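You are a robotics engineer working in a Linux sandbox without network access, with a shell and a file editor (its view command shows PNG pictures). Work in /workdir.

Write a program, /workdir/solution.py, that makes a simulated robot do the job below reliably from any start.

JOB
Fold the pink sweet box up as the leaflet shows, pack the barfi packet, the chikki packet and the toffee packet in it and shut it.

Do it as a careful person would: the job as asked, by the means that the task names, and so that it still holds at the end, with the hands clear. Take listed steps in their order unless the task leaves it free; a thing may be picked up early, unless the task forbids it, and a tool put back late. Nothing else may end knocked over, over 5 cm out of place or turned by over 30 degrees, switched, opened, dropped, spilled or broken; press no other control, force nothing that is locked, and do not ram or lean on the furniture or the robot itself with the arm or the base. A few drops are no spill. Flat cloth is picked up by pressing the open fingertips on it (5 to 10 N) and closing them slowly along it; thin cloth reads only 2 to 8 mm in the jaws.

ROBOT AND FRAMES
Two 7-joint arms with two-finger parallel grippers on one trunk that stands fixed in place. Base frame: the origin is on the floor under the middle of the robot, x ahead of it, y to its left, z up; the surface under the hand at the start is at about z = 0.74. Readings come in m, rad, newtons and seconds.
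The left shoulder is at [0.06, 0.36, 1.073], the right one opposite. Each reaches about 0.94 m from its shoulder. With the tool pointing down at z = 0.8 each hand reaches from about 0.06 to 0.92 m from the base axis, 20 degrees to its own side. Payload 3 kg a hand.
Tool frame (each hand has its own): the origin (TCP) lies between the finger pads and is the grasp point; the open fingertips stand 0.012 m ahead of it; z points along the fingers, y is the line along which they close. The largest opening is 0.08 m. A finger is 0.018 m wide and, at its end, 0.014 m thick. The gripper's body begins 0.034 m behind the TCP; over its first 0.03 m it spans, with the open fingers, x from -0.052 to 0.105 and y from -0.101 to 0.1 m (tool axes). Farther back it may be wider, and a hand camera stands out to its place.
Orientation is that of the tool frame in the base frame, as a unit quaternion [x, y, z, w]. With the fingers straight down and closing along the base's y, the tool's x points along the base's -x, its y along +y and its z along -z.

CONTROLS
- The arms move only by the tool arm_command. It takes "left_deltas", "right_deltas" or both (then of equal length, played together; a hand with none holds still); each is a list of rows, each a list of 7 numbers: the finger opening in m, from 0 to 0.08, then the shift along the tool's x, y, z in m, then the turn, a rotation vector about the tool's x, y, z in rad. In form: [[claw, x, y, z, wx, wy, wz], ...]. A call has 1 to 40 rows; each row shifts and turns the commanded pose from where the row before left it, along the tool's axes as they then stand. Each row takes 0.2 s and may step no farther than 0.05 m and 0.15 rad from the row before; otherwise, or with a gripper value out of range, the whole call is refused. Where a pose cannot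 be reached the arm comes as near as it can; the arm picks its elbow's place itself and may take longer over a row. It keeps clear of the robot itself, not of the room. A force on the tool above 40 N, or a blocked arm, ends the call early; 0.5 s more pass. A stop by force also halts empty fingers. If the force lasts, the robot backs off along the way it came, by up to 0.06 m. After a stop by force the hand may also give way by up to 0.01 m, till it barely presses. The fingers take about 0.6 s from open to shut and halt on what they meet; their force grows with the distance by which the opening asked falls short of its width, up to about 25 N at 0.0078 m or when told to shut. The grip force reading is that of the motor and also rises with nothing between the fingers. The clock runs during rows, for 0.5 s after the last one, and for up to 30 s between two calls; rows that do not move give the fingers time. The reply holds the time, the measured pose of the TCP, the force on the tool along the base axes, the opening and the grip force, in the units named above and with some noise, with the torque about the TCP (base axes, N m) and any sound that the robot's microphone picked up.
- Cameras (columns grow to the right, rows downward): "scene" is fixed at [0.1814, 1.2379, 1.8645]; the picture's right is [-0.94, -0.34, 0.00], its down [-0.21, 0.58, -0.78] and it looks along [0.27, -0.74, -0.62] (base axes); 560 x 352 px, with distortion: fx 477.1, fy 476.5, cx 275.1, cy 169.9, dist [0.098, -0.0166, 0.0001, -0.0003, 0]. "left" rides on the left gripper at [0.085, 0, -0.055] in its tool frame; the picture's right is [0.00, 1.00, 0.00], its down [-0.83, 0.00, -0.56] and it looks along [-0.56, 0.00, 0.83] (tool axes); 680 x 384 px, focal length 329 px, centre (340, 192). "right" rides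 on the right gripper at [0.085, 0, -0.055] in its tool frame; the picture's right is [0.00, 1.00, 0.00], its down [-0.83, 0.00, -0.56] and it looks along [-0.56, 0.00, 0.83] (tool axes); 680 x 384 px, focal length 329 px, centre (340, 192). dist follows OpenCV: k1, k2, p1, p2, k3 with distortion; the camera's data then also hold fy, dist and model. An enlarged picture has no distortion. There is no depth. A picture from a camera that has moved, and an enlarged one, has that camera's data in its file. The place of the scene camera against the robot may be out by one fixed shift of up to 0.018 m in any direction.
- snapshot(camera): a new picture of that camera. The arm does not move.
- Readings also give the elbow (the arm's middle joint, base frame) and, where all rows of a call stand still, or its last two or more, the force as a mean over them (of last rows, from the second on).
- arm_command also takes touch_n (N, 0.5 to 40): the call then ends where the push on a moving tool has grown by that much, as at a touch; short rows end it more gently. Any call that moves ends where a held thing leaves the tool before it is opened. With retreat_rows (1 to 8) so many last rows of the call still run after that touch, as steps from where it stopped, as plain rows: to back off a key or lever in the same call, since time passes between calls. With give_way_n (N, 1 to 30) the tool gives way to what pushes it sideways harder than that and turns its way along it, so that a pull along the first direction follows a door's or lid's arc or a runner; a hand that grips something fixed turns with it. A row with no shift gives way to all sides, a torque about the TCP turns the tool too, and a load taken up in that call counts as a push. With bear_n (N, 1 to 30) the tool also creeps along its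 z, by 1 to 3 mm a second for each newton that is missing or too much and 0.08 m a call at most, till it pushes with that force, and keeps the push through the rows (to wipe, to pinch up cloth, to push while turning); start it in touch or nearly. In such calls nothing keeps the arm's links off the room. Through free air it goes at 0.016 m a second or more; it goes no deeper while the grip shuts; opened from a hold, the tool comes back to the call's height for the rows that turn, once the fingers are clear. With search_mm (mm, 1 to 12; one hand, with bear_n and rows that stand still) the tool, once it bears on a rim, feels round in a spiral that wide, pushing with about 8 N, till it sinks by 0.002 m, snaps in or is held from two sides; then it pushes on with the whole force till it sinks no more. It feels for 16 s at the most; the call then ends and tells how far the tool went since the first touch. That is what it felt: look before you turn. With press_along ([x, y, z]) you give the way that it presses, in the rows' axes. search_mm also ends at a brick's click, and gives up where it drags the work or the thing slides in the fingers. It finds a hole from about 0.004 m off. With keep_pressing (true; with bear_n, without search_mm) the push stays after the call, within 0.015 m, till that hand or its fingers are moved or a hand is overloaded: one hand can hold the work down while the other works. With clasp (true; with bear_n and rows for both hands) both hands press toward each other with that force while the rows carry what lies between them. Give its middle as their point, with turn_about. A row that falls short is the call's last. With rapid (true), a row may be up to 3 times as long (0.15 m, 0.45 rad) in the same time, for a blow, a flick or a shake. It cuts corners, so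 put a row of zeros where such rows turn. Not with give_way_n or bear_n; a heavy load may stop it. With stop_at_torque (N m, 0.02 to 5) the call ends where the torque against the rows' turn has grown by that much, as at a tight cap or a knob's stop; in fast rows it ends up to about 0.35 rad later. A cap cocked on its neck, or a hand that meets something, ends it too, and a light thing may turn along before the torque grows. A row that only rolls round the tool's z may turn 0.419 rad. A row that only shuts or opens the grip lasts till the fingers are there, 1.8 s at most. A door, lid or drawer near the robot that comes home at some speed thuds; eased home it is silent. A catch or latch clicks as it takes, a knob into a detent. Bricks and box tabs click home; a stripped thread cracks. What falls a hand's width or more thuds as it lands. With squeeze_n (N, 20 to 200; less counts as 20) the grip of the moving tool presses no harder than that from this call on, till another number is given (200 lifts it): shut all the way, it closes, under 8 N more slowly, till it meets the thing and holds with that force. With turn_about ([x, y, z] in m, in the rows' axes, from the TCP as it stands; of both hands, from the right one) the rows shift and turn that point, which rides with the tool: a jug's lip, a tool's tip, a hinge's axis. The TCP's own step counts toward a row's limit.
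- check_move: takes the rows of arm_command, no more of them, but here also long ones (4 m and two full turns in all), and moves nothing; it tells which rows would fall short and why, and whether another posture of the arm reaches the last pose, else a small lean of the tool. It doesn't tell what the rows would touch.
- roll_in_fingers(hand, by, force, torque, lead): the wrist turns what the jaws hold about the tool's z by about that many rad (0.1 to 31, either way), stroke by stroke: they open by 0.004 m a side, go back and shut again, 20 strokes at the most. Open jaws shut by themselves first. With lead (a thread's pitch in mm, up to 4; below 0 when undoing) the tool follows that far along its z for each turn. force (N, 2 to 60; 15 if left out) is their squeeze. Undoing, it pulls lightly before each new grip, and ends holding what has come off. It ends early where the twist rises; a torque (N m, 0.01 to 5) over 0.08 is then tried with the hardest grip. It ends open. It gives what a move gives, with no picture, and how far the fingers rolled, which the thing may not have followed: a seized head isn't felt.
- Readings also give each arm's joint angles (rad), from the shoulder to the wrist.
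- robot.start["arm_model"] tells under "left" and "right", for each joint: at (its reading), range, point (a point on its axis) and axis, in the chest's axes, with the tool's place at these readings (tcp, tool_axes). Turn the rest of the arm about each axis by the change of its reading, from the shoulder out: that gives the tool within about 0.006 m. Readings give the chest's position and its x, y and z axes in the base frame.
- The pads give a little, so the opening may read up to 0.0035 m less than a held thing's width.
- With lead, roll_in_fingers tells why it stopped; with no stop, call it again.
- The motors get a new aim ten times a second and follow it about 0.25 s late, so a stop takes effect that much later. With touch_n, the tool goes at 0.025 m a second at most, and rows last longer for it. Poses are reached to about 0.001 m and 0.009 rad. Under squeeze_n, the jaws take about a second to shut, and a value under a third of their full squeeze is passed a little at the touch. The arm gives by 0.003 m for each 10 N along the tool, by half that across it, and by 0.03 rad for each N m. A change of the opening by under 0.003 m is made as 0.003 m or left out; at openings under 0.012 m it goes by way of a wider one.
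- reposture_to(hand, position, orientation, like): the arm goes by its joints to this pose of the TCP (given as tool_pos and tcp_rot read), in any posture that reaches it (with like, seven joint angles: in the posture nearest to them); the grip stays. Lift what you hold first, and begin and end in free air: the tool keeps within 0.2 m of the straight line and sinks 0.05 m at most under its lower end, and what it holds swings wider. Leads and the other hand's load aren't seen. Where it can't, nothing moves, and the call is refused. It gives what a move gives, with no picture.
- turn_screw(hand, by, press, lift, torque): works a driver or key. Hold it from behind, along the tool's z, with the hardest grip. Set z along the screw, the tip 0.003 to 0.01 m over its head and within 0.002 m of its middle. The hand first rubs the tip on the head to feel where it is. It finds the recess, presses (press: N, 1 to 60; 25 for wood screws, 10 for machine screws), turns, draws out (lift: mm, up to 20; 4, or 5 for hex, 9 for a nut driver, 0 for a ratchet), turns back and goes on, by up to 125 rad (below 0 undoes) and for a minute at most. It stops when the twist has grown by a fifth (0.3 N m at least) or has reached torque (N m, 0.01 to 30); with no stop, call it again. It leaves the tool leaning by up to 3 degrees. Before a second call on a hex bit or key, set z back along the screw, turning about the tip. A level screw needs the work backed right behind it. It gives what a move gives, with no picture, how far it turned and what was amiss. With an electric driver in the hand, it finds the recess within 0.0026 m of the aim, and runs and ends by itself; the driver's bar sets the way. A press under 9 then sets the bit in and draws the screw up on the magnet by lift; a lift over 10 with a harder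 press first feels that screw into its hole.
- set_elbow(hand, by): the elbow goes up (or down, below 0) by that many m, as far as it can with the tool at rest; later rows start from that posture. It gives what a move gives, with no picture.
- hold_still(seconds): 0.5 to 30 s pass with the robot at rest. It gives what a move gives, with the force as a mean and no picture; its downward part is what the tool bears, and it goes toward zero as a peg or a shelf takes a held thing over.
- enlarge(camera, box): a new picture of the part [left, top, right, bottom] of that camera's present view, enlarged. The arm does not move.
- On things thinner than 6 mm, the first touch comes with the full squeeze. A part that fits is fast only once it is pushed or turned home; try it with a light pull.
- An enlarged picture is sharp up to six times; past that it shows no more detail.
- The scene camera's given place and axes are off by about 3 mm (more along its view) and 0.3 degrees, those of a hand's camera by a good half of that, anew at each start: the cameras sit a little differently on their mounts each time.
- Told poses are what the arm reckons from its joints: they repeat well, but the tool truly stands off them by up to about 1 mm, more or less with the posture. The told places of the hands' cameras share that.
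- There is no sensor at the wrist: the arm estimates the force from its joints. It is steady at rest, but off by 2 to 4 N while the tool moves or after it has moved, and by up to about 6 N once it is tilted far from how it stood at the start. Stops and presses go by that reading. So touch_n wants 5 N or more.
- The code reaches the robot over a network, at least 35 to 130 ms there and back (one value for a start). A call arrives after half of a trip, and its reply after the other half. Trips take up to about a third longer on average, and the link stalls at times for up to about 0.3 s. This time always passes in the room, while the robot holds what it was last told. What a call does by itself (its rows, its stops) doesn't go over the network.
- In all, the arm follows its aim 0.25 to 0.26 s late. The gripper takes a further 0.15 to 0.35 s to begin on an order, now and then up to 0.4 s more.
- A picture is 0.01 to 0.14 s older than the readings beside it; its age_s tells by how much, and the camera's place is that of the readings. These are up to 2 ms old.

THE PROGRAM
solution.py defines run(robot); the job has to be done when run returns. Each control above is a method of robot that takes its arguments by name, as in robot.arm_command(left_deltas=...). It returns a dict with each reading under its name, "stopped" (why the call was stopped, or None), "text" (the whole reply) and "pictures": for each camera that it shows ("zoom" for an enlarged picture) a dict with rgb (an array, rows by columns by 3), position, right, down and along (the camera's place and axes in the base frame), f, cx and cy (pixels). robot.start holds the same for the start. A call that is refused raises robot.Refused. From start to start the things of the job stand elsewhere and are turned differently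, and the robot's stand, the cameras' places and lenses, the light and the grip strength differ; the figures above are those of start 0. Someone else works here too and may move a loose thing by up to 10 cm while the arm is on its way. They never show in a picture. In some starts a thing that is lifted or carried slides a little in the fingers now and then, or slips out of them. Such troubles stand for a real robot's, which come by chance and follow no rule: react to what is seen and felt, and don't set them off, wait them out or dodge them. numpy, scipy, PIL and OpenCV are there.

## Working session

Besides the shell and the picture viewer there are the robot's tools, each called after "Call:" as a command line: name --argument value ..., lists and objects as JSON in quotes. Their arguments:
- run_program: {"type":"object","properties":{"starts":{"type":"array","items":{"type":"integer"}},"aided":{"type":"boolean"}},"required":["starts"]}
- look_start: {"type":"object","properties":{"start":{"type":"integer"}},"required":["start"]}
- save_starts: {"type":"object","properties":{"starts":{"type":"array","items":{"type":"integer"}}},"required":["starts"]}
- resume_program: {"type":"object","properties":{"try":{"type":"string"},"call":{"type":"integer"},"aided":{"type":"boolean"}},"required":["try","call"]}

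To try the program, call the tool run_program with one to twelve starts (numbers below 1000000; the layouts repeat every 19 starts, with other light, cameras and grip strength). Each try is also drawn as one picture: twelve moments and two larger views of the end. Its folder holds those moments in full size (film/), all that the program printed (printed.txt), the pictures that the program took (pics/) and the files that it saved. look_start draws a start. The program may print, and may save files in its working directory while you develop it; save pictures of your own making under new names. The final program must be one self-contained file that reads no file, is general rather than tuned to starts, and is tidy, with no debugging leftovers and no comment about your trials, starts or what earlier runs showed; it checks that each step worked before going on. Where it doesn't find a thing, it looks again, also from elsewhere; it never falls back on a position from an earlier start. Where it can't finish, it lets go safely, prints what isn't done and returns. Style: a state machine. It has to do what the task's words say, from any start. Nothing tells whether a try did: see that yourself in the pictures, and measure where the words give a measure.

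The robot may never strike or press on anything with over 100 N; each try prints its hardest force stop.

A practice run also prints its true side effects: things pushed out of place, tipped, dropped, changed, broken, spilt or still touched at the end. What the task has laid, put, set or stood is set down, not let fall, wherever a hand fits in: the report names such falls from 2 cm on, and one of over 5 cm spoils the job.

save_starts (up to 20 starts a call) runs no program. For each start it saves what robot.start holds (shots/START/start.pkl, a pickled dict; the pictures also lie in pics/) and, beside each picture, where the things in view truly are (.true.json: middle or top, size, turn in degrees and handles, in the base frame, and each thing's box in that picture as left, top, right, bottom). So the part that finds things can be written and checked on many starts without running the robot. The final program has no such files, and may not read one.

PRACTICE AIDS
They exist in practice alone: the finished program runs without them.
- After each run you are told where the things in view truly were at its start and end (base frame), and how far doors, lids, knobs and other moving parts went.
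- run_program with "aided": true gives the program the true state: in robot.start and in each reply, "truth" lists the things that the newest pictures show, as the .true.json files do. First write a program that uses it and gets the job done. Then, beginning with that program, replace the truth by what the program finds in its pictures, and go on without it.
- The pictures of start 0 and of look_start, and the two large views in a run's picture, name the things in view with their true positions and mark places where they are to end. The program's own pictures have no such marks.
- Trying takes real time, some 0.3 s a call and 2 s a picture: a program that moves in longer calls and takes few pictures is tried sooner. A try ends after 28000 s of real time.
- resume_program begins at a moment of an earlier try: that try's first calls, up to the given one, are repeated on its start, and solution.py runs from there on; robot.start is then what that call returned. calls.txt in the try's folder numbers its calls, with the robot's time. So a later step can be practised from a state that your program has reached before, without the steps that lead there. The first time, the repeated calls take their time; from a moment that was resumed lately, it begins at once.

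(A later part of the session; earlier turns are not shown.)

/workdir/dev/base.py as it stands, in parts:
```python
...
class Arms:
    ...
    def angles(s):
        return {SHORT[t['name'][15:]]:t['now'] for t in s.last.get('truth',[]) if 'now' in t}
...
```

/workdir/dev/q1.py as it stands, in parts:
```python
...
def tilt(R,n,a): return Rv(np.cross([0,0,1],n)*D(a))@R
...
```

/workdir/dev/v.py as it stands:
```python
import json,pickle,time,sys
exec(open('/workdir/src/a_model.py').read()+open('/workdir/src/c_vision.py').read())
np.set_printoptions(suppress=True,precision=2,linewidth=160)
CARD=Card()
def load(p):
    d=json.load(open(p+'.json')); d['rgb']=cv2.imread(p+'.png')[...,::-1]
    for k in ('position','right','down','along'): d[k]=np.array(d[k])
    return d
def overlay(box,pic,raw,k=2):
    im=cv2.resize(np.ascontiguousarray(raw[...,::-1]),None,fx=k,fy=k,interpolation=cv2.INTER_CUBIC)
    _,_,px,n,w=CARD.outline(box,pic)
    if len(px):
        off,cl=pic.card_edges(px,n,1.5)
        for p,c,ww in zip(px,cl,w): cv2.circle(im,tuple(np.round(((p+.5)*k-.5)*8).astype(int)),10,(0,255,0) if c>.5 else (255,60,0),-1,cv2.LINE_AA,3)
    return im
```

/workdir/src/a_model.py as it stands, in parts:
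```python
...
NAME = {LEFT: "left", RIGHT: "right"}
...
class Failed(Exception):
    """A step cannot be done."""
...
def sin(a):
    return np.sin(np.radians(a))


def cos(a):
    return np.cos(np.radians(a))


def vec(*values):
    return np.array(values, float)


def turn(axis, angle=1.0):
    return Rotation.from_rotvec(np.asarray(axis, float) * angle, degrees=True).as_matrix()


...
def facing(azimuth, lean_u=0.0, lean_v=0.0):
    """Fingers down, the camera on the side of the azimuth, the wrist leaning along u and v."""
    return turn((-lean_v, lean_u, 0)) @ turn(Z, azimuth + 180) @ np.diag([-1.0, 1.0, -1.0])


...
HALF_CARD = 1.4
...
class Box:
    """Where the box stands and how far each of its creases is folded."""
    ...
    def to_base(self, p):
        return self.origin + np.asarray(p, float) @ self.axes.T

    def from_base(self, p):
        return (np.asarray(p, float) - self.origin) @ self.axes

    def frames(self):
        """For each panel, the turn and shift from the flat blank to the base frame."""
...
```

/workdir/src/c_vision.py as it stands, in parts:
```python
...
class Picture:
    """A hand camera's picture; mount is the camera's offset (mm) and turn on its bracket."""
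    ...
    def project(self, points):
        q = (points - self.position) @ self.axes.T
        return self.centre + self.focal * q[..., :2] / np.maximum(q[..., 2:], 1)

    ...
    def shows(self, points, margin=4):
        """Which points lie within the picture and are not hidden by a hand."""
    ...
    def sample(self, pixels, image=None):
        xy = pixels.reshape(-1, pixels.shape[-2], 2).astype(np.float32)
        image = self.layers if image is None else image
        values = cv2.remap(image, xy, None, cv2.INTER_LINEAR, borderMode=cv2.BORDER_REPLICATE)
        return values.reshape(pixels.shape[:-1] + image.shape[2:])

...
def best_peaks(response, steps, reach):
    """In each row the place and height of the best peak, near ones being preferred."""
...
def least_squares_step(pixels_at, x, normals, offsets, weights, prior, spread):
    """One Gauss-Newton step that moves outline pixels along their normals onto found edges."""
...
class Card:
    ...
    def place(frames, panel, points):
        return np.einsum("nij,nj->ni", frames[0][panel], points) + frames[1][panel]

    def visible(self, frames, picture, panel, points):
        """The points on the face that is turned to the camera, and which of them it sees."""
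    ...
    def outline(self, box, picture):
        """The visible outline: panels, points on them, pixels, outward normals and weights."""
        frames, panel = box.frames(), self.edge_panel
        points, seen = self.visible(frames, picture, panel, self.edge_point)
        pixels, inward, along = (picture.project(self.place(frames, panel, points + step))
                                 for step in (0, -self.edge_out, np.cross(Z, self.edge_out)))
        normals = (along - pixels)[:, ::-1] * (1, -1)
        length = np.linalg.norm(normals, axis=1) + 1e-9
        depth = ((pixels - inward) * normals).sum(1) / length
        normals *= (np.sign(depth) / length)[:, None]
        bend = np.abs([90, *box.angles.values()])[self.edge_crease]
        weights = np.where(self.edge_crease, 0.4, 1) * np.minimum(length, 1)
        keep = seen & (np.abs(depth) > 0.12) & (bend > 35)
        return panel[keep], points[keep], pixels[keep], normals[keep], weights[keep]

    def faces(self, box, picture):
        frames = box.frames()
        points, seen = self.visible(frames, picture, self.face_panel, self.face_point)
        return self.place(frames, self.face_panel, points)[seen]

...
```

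```bash
cd /workdir; cat > src/b_arms.py <<'E'

# ---------------------------------------------------------------- the arms

TIP = (0, 0, 12)
FINGER = 13.5
CAMERA, CAMERA_PITCH = (85, 0, -55), 34


def pose(p, R, opening=None, point=TIP):
    """The tool pose that puts a point of the hand at p; opening None leaves the jaws alone."""
    return np.asarray(p, float) - R @ point, R, opening


def camera_pose(eye, azimuth, pitch):
    """The hand camera at eye, looking pitch degrees off straight down, away from the azimuth."""
    R = tilt(facing(azimuth), vec(cos(azimuth), sin(azimuth), 0), CAMERA_PITCH - pitch)
    return pose(eye, R, 80, CAMERA)


def hand_blocks(opening):
    """Blocks round a hand's fingers, body, camera and wrist, in its tool frame."""
    blocks = [[(-54, 34), (-104, 104), (-100, -32)], [(30, 107), (-24, 24), (-92, -38)],
              [(-50, 50), (-50, 50), (-280, -100)]]
    for way in (1, -1):
        blocks += [[(-12, 12), sorted(way * (opening / 2 + vec(-3, wide))), depth]
                   for wide, depth in ((17, (-8, 16)), (29, (-34, -8)))]
    return np.array(blocks, float)


class Arms:
    """Moves the hands to poses given in the frame of self.box."""

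    def __init__(self, robot):
        self.robot, self.reply = robot, robot.start
        self.box = Box((0, 0, 740), 0)
        self.aim = {side: self.measured(side) for side in NAME}
        self.opening = {side: min(self.width(side), 80) for side in NAME}
        self.doubt = dict.fromkeys(NAME, 0.0)
        self.sounds = ""

    def reading(self, side, name):
        return np.array(self.reply[f"{NAME[side]}_{name}"])

    def measured(self, side):
        return (1000 * self.reading(side, "tool_pos"),
                Rotation.from_quat(self.reading(side, "tcp_rot")).as_matrix())

    def width(self, side):
        return 1000 * float(self.reading(side, "gripper_width"))

    def force(self, side):
        return self.reading(side, "force") @ self.box.axes

    def where(self, side, point=TIP):
        p, R = self.measured(side)
        return self.box.from_base(p + R @ point)

    def aimed(self, side):
        p, R = self.aim[side]
        return self.box.from_base(p), self.box.axes.T @ R

    def accept(self, reply):
        self.reply = reply
        self.sounds += str(reply.get("heard") or "")

    def wait(self, seconds):
        self.accept(self.robot.hold_still(seconds=seconds))

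    def raise_elbow(self, side):
        self.accept(self.robot.set_elbow(hand=NAME[side], by=0.2))

    def subdivide(self, paths, step, swing):
        """Base-frame paths of equal length, cut into rows short enough for the robot."""
        rows = {side: [(*self.aim[side], self.opening[side])] for side in paths}
        for targets in zip(*paths.values()):
            legs = [(rows[side], p - rows[side][-1][0], g,
                     Rotation.from_matrix(rows[side][-1][1].T @ R).as_rotvec(degrees=True))
                    for side, (p, R, g) in zip(paths, targets)]
            count = max(max(1, np.linalg.norm(shift) / step, np.linalg.norm(twist) / swing)
                        for _, shift, _, twist in legs)
            count = int(np.ceil(count - 1e-6))
            for row, shift, g, twist in legs:
                p, R, last = row[-1]
                row += [(p + shift * k / count, R @ turn(twist, k / count), last if g is None else g)
                        for k in range(1, count + 1)]
        return rows

    def move_both(self, paths, step=40, swing=7.5, **options):
        """Play the paths together; tells whether a touch asked for ended the move."""
        box = self.box
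        paths = {side: [(box.to_base(p), box.axes @ R, g) for p, R, g in path]
                 for side, path in paths.items()}
        while any(paths.values()):
            rows = self.subdivide(paths, step, swing)
            paths = {side: row[41:] for side, row in rows.items()}
            deltas = {f"{NAME[side]}_deltas": [
                [float(x) for x in (g / 1000, *((p - p0) @ R0 / 1000),
                                    *Rotation.from_matrix(R0.T @ R).as_rotvec())]
                for (p0, R0, _), (p, R, g) in zip(row, row[1:41])] for side, row in rows.items()}
            self.accept(self.robot.arm_command(**deltas, **options))
            stopped = self.reply["stopped"]
            touched = bool(stopped) and "as was asked" in stopped
            for side, row in rows.items():
                p, R, self.opening[side] = row[:41][-1]
                self.aim[side] = p, R
                if (stopped and not touched) or f"{NAME[side]} hand out of reach" in self.reply["text"]:
                    self.aim[side], self.doubt[side] = self.measured(side), 1.0
                elif touched or "bear_n" in options:
                    self.aim[side], self.doubt[side] = (self.measured(side)[0], R), 1.0
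            if touched:
                return True
            if stopped:
                raise Failed(f"a move was stopped: {stopped}")
        return False

    def move(self, side, *path, **options):
        return self.move_both({side: path}, **options)

    def travel(self, side, *path, **options):
        """A move that ends in free air, where the reading shows what the robot's own aim is."""
        self.move(side, *path, **options)
        (p, R), share = self.aim[side], self.doubt[side]
        self.aim[side] = p + share * (self.measured(side)[0] - p), R
        self.doubt[side] = share / (1 + share)

    def nudge(self, side, shift, opening=None, step=3, **options):
        p, R = self.aimed(side)
        return self.move(side, (p + shift, R, opening), step=step, **options)

    def set_jaws(self, side, opening, **options):
        self.nudge(side, 0, opening, **options)

    def rise(self, side, z):
        p, R = self.aimed(side)
        self.travel(side, (p + Z * max(5, z - self.where(side)[2]), R, None), step=20)

    def bear_down(self, side, newtons, rounds=3):
        """Shift the aim till the hand pushes straight down with this force."""
        for k in range(rounds):
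            excess = self.force(side) - newtons * Z
            if k and np.abs(excess).max() < 2:
                break
            self.nudge(side, excess / (3.5, 3.5, 2.5) + U * excess[2] * 0.08)

    def press_on(self, side, p, R, newtons, opening=80, hover=40):
        """Set the fingertips down on flat card and bear on it; gives the height of the touch."""
        p = vec(*p, 2 * HALF_CARD)
        self.travel(side, pose(p + hover * Z, R, opening), pose(p + 8 * Z, R), step=30)
        if not self.nudge(side, -20 * Z, touch_n=5):
            raise Failed("there was no card under the fingers")
        height = self.where(side)[2]
        self.bear_down(side, newtons)
        return height

E
python - <<'E'
s=open('/workdir/src/c_vision.py').read()
s=s.replace('''        frames, panel = box.frames(), self.edge_panel
        points, seen = self.visible(frames, picture, panel, self.edge_point)
''','''        frames, panel = box.frames(), self.edge_panel
        bend = np.abs([0, *box.angles.values()])[self.edge_crease]
        mitred = self.edge_point + self.edge_out * HALF_CARD * sin(bend)[:, None]
        points, seen = self.visible(frames, picture, panel, mitred)
''').replace('''        bend = np.abs([90, *box.angles.values()])[self.edge_crease]
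        weights''','''        weights''').replace("& (bend > 35)","& ((bend > 35) | (self.edge_crease == 0))")
s+='''
def plan_grid(x0, x1, y0, y1, z, cell):
    return np.stack(np.meshgrid(np.arange(x0, x1, cell), np.arange(y0, y1, cell), z), -1)[:, :, 0]


def leaflet_foot(picture, blank_faces, y0, y1):
    """The least x of the leaflet standing behind the blank, between y0 and y1."""
    x, _, z = blank_faces.mean(0)
    grid = plan_grid(x + 60, x + 600, y0 - 300, y1 + 100, z, 4)
    light, _, pink = np.moveaxis(picture.sample(picture.project(grid)), -1, 0)
    card_light = np.median(picture.sample(picture.project(blank_faces))[:, 0])
    paper = ((light > 0.9 * card_light) & (pink < 0.7) & picture.shows(grid)).astype(np.uint8)
    paper = cv2.morphologyEx(paper, cv2.MORPH_OPEN, np.ones((3, 3)))
    paper = cv2.morphologyEx(paper, cv2.MORPH_CLOSE, np.ones((3, 3)))
    count, labels, stats, _ = cv2.connectedComponentsWithStats(paper)
    sheet = np.isin(labels, [k for k in range(1, count) if stats[k, cv2.CC_STAT_AREA] > 600])
    sheet &= (grid[..., 1] > y0) & (grid[..., 1] < y1)
    return grid[sheet][:, 0].min() if sheet.any() else np.inf


class Packet:
    """A flat packet with a coloured wrapper; a place is its top's middle and its yaw."""

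    THICK, RIM = 16.0, 4.0

    def __init__(self, name, length, width, colour):
        self.name, self.length, self.width, self.colour = name, length, width, colour

    def wrapper(self, picture):
        """Per pixel: the wrapper's colour, from about 0 to 1, and the brightness."""
        light = picture.layers[..., 0]
        return np.dstack([self.colour(*cv2.split(picture.rgb), light) / light, light])

    def guess(self, picture, x0, x1, y0, y1, z):
        """The place within this area where a rim of the packet's size and colour lies."""
        grid = plan_grid(x0, x1, y0, y1, z, 2)
        colour, light = np.moveaxis(picture.sample(picture.project(grid), self.wrapper(picture)), -1, 0)
        shown = picture.shows(grid)
        colour = np.float32(np.clip(colour, 0, 1) * shown)
        label = np.float32(np.clip(2 * light / np.median(light) - 2, 0, 1) * shown)
        offsets, best = plan_grid(-76, 77, -76, 77, 0, 2), (-np.inf, None)
        for yaw in range(0, 180, 5):
            beyond = (np.abs(offsets @ turn(Z, yaw))[..., :2] - (self.length / 2, self.width / 2)).max(-1)
            rim, around, inside = (np.float32(m) / m.sum() for m in (
                (beyond > -6) & (beyond < 2), (beyond > 8) & (beyond < 16), beyond < -6))
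            coloured = cv2.filter2D(colour, -1, rim - around, borderType=cv2.BORDER_CONSTANT)
            labelled = cv2.filter2D(label, -1, inside - around, borderType=cv2.BORDER_CONSTANT)
            score = coloured * (1 + np.maximum(labelled, 0))
            if score.max() > best[0]:
                best = score.max(), vec(*grid.reshape(-1, 3)[score.argmax()], yaw)
        return best[1]

    def outline(self, place, picture):
        """Points of the silhouette and the label's border, their outward ways and signs."""
        eye = (picture.position - place[:3]) @ turn(Z, place[3])
        points, outward, signs = [], [], []
        half = vec(self.length / 2, self.width / 2, 0)
        for out, along in ((U, V), (-U, V), (V, U), (-V, U)):
            low = -self.THICK * Z * ((eye - out * half) @ out > 0)
            for k in np.linspace(-0.8, 0.8, round(half @ along / 3)):
                p = (out + k * along) * half
                points += [p + low, p - self.RIM * out]
                outward += [out, out]
                signs += [1, -1]
        return np.array(points), np.array(outward), np.array(signs)

    def fit(self, picture, place):
        """The place fitted to the picture's edges, and the share of the outline found."""
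        def world(x, local):
            return x[:3] + local @ turn(Z, x[3]).T

        image, x = self.wrapper(picture), place
        for reach in (12, 9, 6, 4, 3, 2):
            points, outward, signs = self.outline(x, picture)
            pixels, along = (picture.project(world(x, points + d)) for d in (0, np.cross(Z, outward)))
            normals = (along - pixels)[:, ::-1] * (-1, 1)
            normals /= np.linalg.norm(normals, axis=1, keepdims=True) + 1e-9
            steps = np.arange(-reach - 1.5, reach + 1.6, 0.5)
            colour, light = np.moveaxis(
                picture.sample(pixels[:, None] + normals[:, None] * steps[:, None], image), -1, 0)
            drop = (colour[:, :-4] - colour[:, 4:]) * signs[:, None] / 0.3
            tinted = np.clip(3 * np.maximum(colour[:, :-4], colour[:, 4:]) + 0.5, 0, 1)
            offsets, clear = best_peaks(drop * tinted, steps[2:-2], reach)
            clear *= picture.shows(world(x, points))
            x = least_squares_step(lambda y: picture.project(world(y, points)), x, normals, offsets,
                                   0.5 * clear ** 2 / (1 + (3 * offsets / reach) ** 2),
                                   place, vec(10, 10, 8, 8))
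        return x, (clear > 0.3).mean()


PACKETS = (Packet("barfi", 105, 54, lambda r, g, b, light: 7 * np.minimum(g - r, g - b) - 0.1 * light),
           Packet("chikki", 110, 46, lambda r, g, b, light: 4 * np.minimum(r - b, 3 * (r - g)) - light),
           Packet("toffee", 95, 50, lambda r, g, b, light: 7 * np.minimum(b - r, b - g)))

'''
open('/workdir/src/c_vision.py','w').write(s)
E
sed -i "s#open('/workdir/src/c_vision.py').read())#open('/workdir/src/b_arms.py').read()+open('/workdir/src/c_vision.py').read())#" dev/v.py
cat > dev/q4.py <<'E'
exec(open('dev/v.py').read())
from scipy.spatial.transform import Rotation
I=[]
for i in range(19):
    st=pickle.load(open(f'shots/{i}/start.pkl','rb')); A=Arms(type('r',(),{'start':st}))
    hands=[(*A.measured(s),hand_blocks(80)) for s in NAME]
    T={t['name']:t for c in ('scene','left','right') for t in json.load(open(f'shots/{i}/pics/000_{c}.true.json'))['things']}
    t=T['pink sweet box']; b=Box((*(1000*np.array(t['centre'][:2])),740),t['yaw']+90)
    pic=Picture(st['pictures']['left'],hands=hands); o=f"{i} foot {leaflet_foot(pic,CARD.faces(b,pic),90,420):.0f} "
    d=st['pictures']['right']; pic=Picture(d,hands=hands); im=np.ascontiguousarray(d['rgb'][...,::-1])
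    for p in PACKETS:
        t=T.get(p.name+' packet')
        if not t: continue
        tr=vec(*(1000*np.array(t['centre'][:2])),766,t['yaw'])
        if pic.shows(tr[:3]+p.outline(tr,pic)[0]@turn(Z,tr[3]).T).mean()<0.8: continue
        t0=time.time(); g=p.guess(pic,350,900,-600,0,766); x,sh=p.fit(pic,g); e=x-tr; e[3]=(e[3]+90)%180-90
        o+=f" {p.name} {np.round(e,1)} {sh:.2f}"
    print(o,round(time.time()-t0,2))
for f,k,z in (('325',0,766),('325',1,766),('325',2,766),('342',0,759),('362',1,775),('382',2,791),('345',0,759)):
    pic=Picture(load(f'runs/035_start0/pics/{f}_right')); p=PACKETS[k]; g=p.guess(pic,350,900,-600,300,z); print(f,g,*p.fit(pic,g))
E
python dev/q4.py
```

```text
0 foot 906  barfi [ 7.4  0.5 -8.6  0. ] 1.00 chikki [-3.4 -0.5  4.8 -0.1] 1.00 toffee [-0.5  0.4  0.5  0.1] 1.00 0.34
1 foot 762  chikki [-3.8 -3.6 13.5  0.1] 0.65 toffee [1.8 1.5 0.3 0.2] 1.00 0.35
2 foot 897  barfi [ 6.6  3.1 -4.1 -0. ] 0.87 chikki [-11.8   0.1  14.7   0. ] 0.86 toffee [-6.8  2.   6.5  0.3] 0.79 0.33
3 foot 832  barfi [ 5.1  5.9 -5.2  0. ] 0.97 chikki [0.9 2.5 3.2 0.1] 1.00 toffee [ 1.1  2.   3.1 -0. ] 1.00 0.36
4 foot 753  barfi [ 6.3 -0.9 -8.  -0. ] 1.00 chikki [ 0.6  0.8  2.1 -0.1] 1.00 toffee [ 2.5  1.  -2.5 -0.3] 1.00 0.34
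5 foot 801  chikki [-1.   2.   3.5  0.7] 1.00 toffee [-0.1  2.1  1.1  0.5] 1.00 0.34
6 foot 893  barfi [ 8.1 -5.9 -7.3 -0. ] 0.80 chikki [ 0.9 -0.3  2.   0. ] 1.00 toffee [ 2.4 -0.3 -0.9  0. ] 1.00 0.33
7 foot 905  barfi [ 5.   1.6 -3.6  0.1] 1.00 chikki [1.1 0.6 2.2 0.1] 1.00 toffee [ 6.7 -0.4 -3.3  0.2] 1.00 0.35
8 foot 884  barfi [ 0.7  1.4 -3.1  0.5] 1.00 chikki [-4.1  0.4  1.4  0.3] 0.91 toffee [-4.6  0.3  0.6  0.9] 0.96 0.34
9 foot 761  0.4
10 foot 850  chikki [1.  1.2 1.8 0.5] 1.00 toffee [ 2.3  2.  -1.7  0.5] 0.98 0.35
11 foot 760  barfi [ 1.4  0.  -1.8 -0.3] 1.00 chikki [ 0.8 -2.9  0.4 -0.2] 0.67 0.35
12 foot 800  barfi [ 1.5  0.6  1.5 -0.3] 1.00 chikki [-0.9 -0.2  5.4 -0.3] 0.99 toffee [ 0.7 -0.5  3.1 -0.5] 1.00 0.35
13 foot 747  barfi [ 4.9 -4.1 -3.1 -0.1] 1.00 chikki [ 2.5 -2.2  1.2 -0. ] 1.00 toffee [ 6.  -2.5 -3.   0.1] 1.00 0.34
14 foot 897  barfi [ 7.4  2.2 -4.1 -0.5] 0.98 chikki [ 0.4  0.6  1.9 -0.5] 1.00 toffee [-1.1  1.1  2.2 -0.3] 0.86 0.34
15 foot 850  barfi [ 4.2  2.8 -6.6 -0.5] 0.69 chikki [-16.1  -5.8  17.2   0.4] 0.92 toffee [-3.  -0.5  0.9 -0.4] 0.81 0.34
16 foot 748  barfi [ 2.1  3.5 -4.2 -0.1] 0.84 chikki [-0.6  0.6  2.1 -0. ] 0.92 toffee [-0.3  0.6  2.  -0. ] 1.00 0.34
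17 foot 862  chikki [ 1.8  1.   6.8 -0.2] 1.00 toffee [ 3.1  0.5  1.4 -0.3] 1.00 0.34
18 foot 849  barfi [-0.5  1.3 -0.5  0. ] 0.81 chikki [-0.9 -0.7  2.3  0.2] 1.00 toffee [ 2.3 -0.3 -2.1  0. ] 1.00 0.35
325 [ 662. -182.  766.  155.] [ 667.45 -185.2   761.75  156.11] 1.0
325 [ 626. -258.  766.  155.] [ 631.13 -261.88  765.38  156.33] 1.0
325 [ 594. -336.  766.  155.] [ 599.12 -343.4   760.19  156.26] 1.0
342 [582. 144. 759.  90.] [583.09 143.07 754.53  88.06] 0.7685185185185185
362 [568. 104. 775.   0.] [566.37 104.89 772.07  -1.97] 0.4519230769230769
382 [582. 150. 791.  90.] [582.13 148.42 790.95  89.72] 0.9166666666666666
345 [586. 146. 759.  90.] [588.97 150.36 752.7   87.96] 0.6666666666666666
```

```bash
cd /workdir; ls; ls src dev; cat src/a_model.py; cat src/b_arms.py
```

```text
dev
pics
runs
shots
solution.py
src
start0
dev:
base.py
c1.py
geo.py
lay.py
mont.py
p1.py
prim.py
q1.py
q2.py
q3.py
q4.py
sim.py
t1.py
t2.py
v.py

src:
a_model.py
b_arms.py
c_vision.py
"""Fold a roll-end tuck-top box from its flat blank, pack three packets and shut it.

Lengths are in mm and angles in degrees. The box frame has its origin on the table under
the middle of the box's floor, u toward the lid, v to the left and z up. A side is +1 for
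left and -1 for right, both for the box's parts and for the hands.
"""
import cv2
import numpy as np
from scipy.spatial.transform import Rotation

LEFT, RIGHT = 1, -1
NAME = {LEFT: "left", RIGHT: "right"}
U, V, Z = np.eye(3)


class Failed(Exception):
    """A step cannot be done."""


# ---------------------------------------------------------------- geometry

def sin(a):
    return np.sin(np.radians(a))


def cos(a):
    return np.cos(np.radians(a))


def vec(*values):
    return np.array(values, float)


def turn(axis, angle=1.0):
    return Rotation.from_rotvec(np.asarray(axis, float) * angle, degrees=True).as_matrix()


def tilt(R, toward, angle):
    """Lean the wrist toward a level direction."""
    return turn(np.cross(Z, toward), angle) @ R


def facing(azimuth, lean_u=0.0, lean_v=0.0):
    """Fingers down, the camera on the side of the azimuth, the wrist leaning along u and v."""
    return turn((-lean_v, lean_u, 0)) @ turn(Z, azimuth + 180) @ np.diag([-1.0, 1.0, -1.0])


# ---------------------------------------------------------------- the box

HALF_CARD = 1.4
HINGE_U, EAR_V, WALL_V = 54.0, 90.0, 93.3
RIM_Z, LID_LENGTH = 72.4, 104.7


def blank_panels():
    """name: (parent, point on the hinge, hinge axis, outline on the flat blank)"""
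    def rectangle(u0, u1, v0, v1):
        return [(u0, v0), (u1, v0), (u1, v1), (u0, v1)]

    notch = [(-124.4 + 11 * sin(a), 11 * cos(a)) for a in range(0, 181, 45)]
    flap = [(229.7, 77), (274, 77), (288, 71), (294, 57)]
    ear = [(57, 90), (122.3, 90), (120.8, 115), (106.2, 139.5), (61, 139.5), (57, 135.5)]
    inner = [(51, 171.1), (48, 239.3), (39, 239.3), (37, 242.5), (20, 242.5), (18, 239.3)]
    wing = [(127, 82.2), (131, 97), (136, 107), (147, 122), (158, 133), (172, 143.3),
            (200, 143.3), (223, 82.2)]
    panels = {
        "floor": (None, (0, 0), U, rectangle(-54, 54, -93.3, 93.3)),
        "front": ("floor", (-54, 0), V, [(-54, -90), (-54, 90), (-124.4, 90), *notch, (-124.4, -90)]),
        "back": ("floor", (54, 0), -V, rectangle(54, 125, -90, 90)),
        "lid": ("back", (125, 0), -V, rectangle(125, 229.7, -82.5, 82.5)),
        "flap": ("lid", (229.7, 0), -V, flap + [(u, -v) for u, v in flap[::-1]]),
    }
    for side, name in NAME.items():
        for part, parent, outline in (
                ("front ear", "front", [(-u, v) for u, v in ear]),
                ("back ear", "back", ear),
                ("outer wall", "floor", rectangle(-55.5, 55.5, 93.3, 164.2)),
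                ("wall top", f"{name} outer wall", rectangle(-55.5, 55.5, 164.2, 171.1)),
                ("inner wall", f"{name} wall top", inner + [(-u, v) for u, v in inner[::-1]]),
                ("wing", "lid", wing)):
            panels[f"{name} {part}"] = (parent, (0, side * outline[0][1]), side * U,
                                        [(u, side * v) for u, v in outline])
    return panels


PANELS = blank_panels()
HINGES = list(PANELS)[1:]


class Box:
    """Where the box stands and how far each of its creases is folded."""

    def __init__(self, origin, yaw, angles=None):
        self.origin, self.yaw = np.array(origin, float), float(yaw)
        self.angles = dict(angles or dict.fromkeys(HINGES, 0.0))
        self.axes = turn(Z, yaw)

    def placed(self, x, y, yaw):
        return Box((x, y, self.origin[2]), yaw, self.angles)

    def folded(self, angles):
        return Box(self.origin, self.yaw, {**self.angles, **angles})

    def to_base(self, p):
        return self.origin + np.asarray(p, float) @ self.axes.T

    def from_base(self, p):
        return (np.asarray(p, float) - self.origin) @ self.axes

    def frames(self):
        """For each panel, the turn and shift from the flat blank to the base frame."""
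        frames = {"floor": (self.axes, self.origin + HALF_CARD * Z)}
        for name in HINGES:
            parent, point, axis, _ = PANELS[name]
            R0, t0 = frames[parent]
            R, p = turn(axis, self.angles[name]), vec(*point, 0)
            frames[name] = (R0 @ R, R0 @ (p - R @ p) + t0)
        return tuple(np.array(x) for x in zip(*frames.values()))


# ---------------------------------------------------------------- the arms

TIP = (0, 0, 12)
FINGER = 13.5
CAMERA, CAMERA_PITCH = (85, 0, -55), 34


def pose(p, R, opening=None, point=TIP):
    """The tool pose that puts a point of the hand at p; opening None leaves the jaws alone."""
    return np.asarray(p, float) - R @ point, R, opening


def camera_pose(eye, azimuth, pitch):
    """The hand camera at eye, looking pitch degrees off straight down, away from the azimuth."""
    R = tilt(facing(azimuth), vec(cos(azimuth), sin(azimuth), 0), CAMERA_PITCH - pitch)
    return pose(eye, R, 80, CAMERA)


def hand_blocks(opening):
    """Blocks round a hand's fingers, body, camera and wrist, in its tool frame."""
    blocks = [[(-54, 34), (-104, 104), (-100, -32)], [(30, 107), (-24, 24), (-92, -38)],
              [(-50, 50), (-50, 50), (-280, -100)]]
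    for way in (1, -1):
        blocks += [[(-12, 12), sorted(way * (opening / 2 + vec(-3, wide))), depth]
                   for wide, depth in ((17, (-8, 16)), (29, (-34, -8)))]
    return np.array(blocks, float)


class Arms:
    """Moves the hands to poses given in the frame of self.box."""

    def __init__(self, robot):
        self.robot, self.reply = robot, robot.start
        self.box = Box((0, 0, 740), 0)
        self.aim = {side: self.measured(side) for side in NAME}
        self.opening = {side: min(self.width(side), 80) for side in NAME}
        self.doubt = dict.fromkeys(NAME, 0.0)
        self.sounds = ""

    def reading(self, side, name):
        return np.array(self.reply[f"{NAME[side]}_{name}"])

    def measured(self, side):
        return (1000 * self.reading(side, "tool_pos"),
                Rotation.from_quat(self.reading(side, "tcp_rot")).as_matrix())

    def width(self, side):
        return 1000 * float(self.reading(side, "gripper_width"))

    def force(self, side):
        return self.reading(side, "force") @ self.box.axes

    def where(self, side, point=TIP):
        p, R = self.measured(side)
        return self.box.from_base(p + R @ point)

    def aimed(self, side):
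        p, R = self.aim[side]
        return self.box.from_base(p), self.box.axes.T @ R

    def accept(self, reply):
        self.reply = reply
        self.sounds += str(reply.get("heard") or "")

    def wait(self, seconds):
        self.accept(self.robot.hold_still(seconds=seconds))

    def raise_elbow(self, side):
        self.accept(self.robot.set_elbow(hand=NAME[side], by=0.2))

    def subdivide(self, paths, step, swing):
        """Base-frame paths of equal length, cut into rows short enough for the robot."""
        rows = {side: [(*self.aim[side], self.opening[side])] for side in paths}
        for targets in zip(*paths.values()):
            legs = [(rows[side], p - rows[side][-1][0], g,
                     Rotation.from_matrix(rows[side][-1][1].T @ R).as_rotvec(degrees=True))
                    for side, (p, R, g) in zip(paths, targets)]
            count = max(max(1, np.linalg.norm(shift) / step, np.linalg.norm(twist) / swing)
                        for _, shift, _, twist in legs)
            count = int(np.ceil(count - 1e-6))
            for row, shift, g, twist in legs:
                p, R, last = row[-1]
                row += [(p + shift * k / count, R @ turn(twist, k / count), last if g is None else g)
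                        for k in range(1, count + 1)]
        return rows

    def move_both(self, paths, step=40, swing=7.5, **options):
        """Play the paths together; tells whether a touch asked for ended the move."""
        box = self.box
        paths = {side: [(box.to_base(p), box.axes @ R, g) for p, R, g in path]
                 for side, path in paths.items()}
        while any(paths.values()):
            rows = self.subdivide(paths, step, swing)
            paths = {side: row[41:] for side, row in rows.items()}
            deltas = {f"{NAME[side]}_deltas": [
                [float(x) for x in (g / 1000, *((p - p0) @ R0 / 1000),
                                    *Rotation.from_matrix(R0.T @ R).as_rotvec())]
                for (p0, R0, _), (p, R, g) in zip(row, row[1:41])] for side, row in rows.items()}
            self.accept(self.robot.arm_command(**deltas, **options))
            stopped = self.reply["stopped"]
            touched = bool(stopped) and "as was asked" in stopped
            for side, row in rows.items():
                p, R, self.opening[side] = row[:41][-1]
                self.aim[side] = p, R
                if (stopped and not touched) or f"{NAME[side]} hand out of reach" in self.reply["text"]:
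                    self.aim[side], self.doubt[side] = self.measured(side), 1.0
                elif touched or "bear_n" in options:
                    self.aim[side], self.doubt[side] = (self.measured(side)[0], R), 1.0
            if touched:
                return True
            if stopped:
                raise Failed(f"a move was stopped: {stopped}")
        return False

    def move(self, side, *path, **options):
        return self.move_both({side: path}, **options)

    def travel(self, side, *path, **options):
        """A move that ends in free air, where the reading shows what the robot's own aim is."""
        self.move(side, *path, **options)
        (p, R), share = self.aim[side], self.doubt[side]
        self.aim[side] = p + share * (self.measured(side)[0] - p), R
        self.doubt[side] = share / (1 + share)

    def nudge(self, side, shift, opening=None, step=3, **options):
        p, R = self.aimed(side)
        return self.move(side, (p + shift, R, opening), step=step, **options)

    def set_jaws(self, side, opening, **options):
        self.nudge(side, 0, opening, **options)

    def rise(self, side, z):
        p, R = self.aimed(side)
        self.travel(side, (p + Z * max(5, z - self.where(side)[2]), R, None), step=20)

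    def bear_down(self, side, newtons, rounds=3):
        """Shift the aim till the hand pushes straight down with this force."""
        for k in range(rounds):
            excess = self.force(side) - newtons * Z
            if k and np.abs(excess).max() < 2:
                break
            self.nudge(side, excess / (3.5, 3.5, 2.5) + U * excess[2] * 0.08)

    def press_on(self, side, p, R, newtons, opening=80, hover=40):
        """Set the fingertips down on flat card and bear on it; gives the height of the touch."""
        p = vec(*p, 2 * HALF_CARD)
        self.travel(side, pose(p + hover * Z, R, opening), pose(p + 8 * Z, R), step=30)
        if not self.nudge(side, -20 * Z, touch_n=5):
            raise Failed("there was no card under the fingers")
        height = self.where(side)[2]
        self.bear_down(side, newtons)
        return height
```

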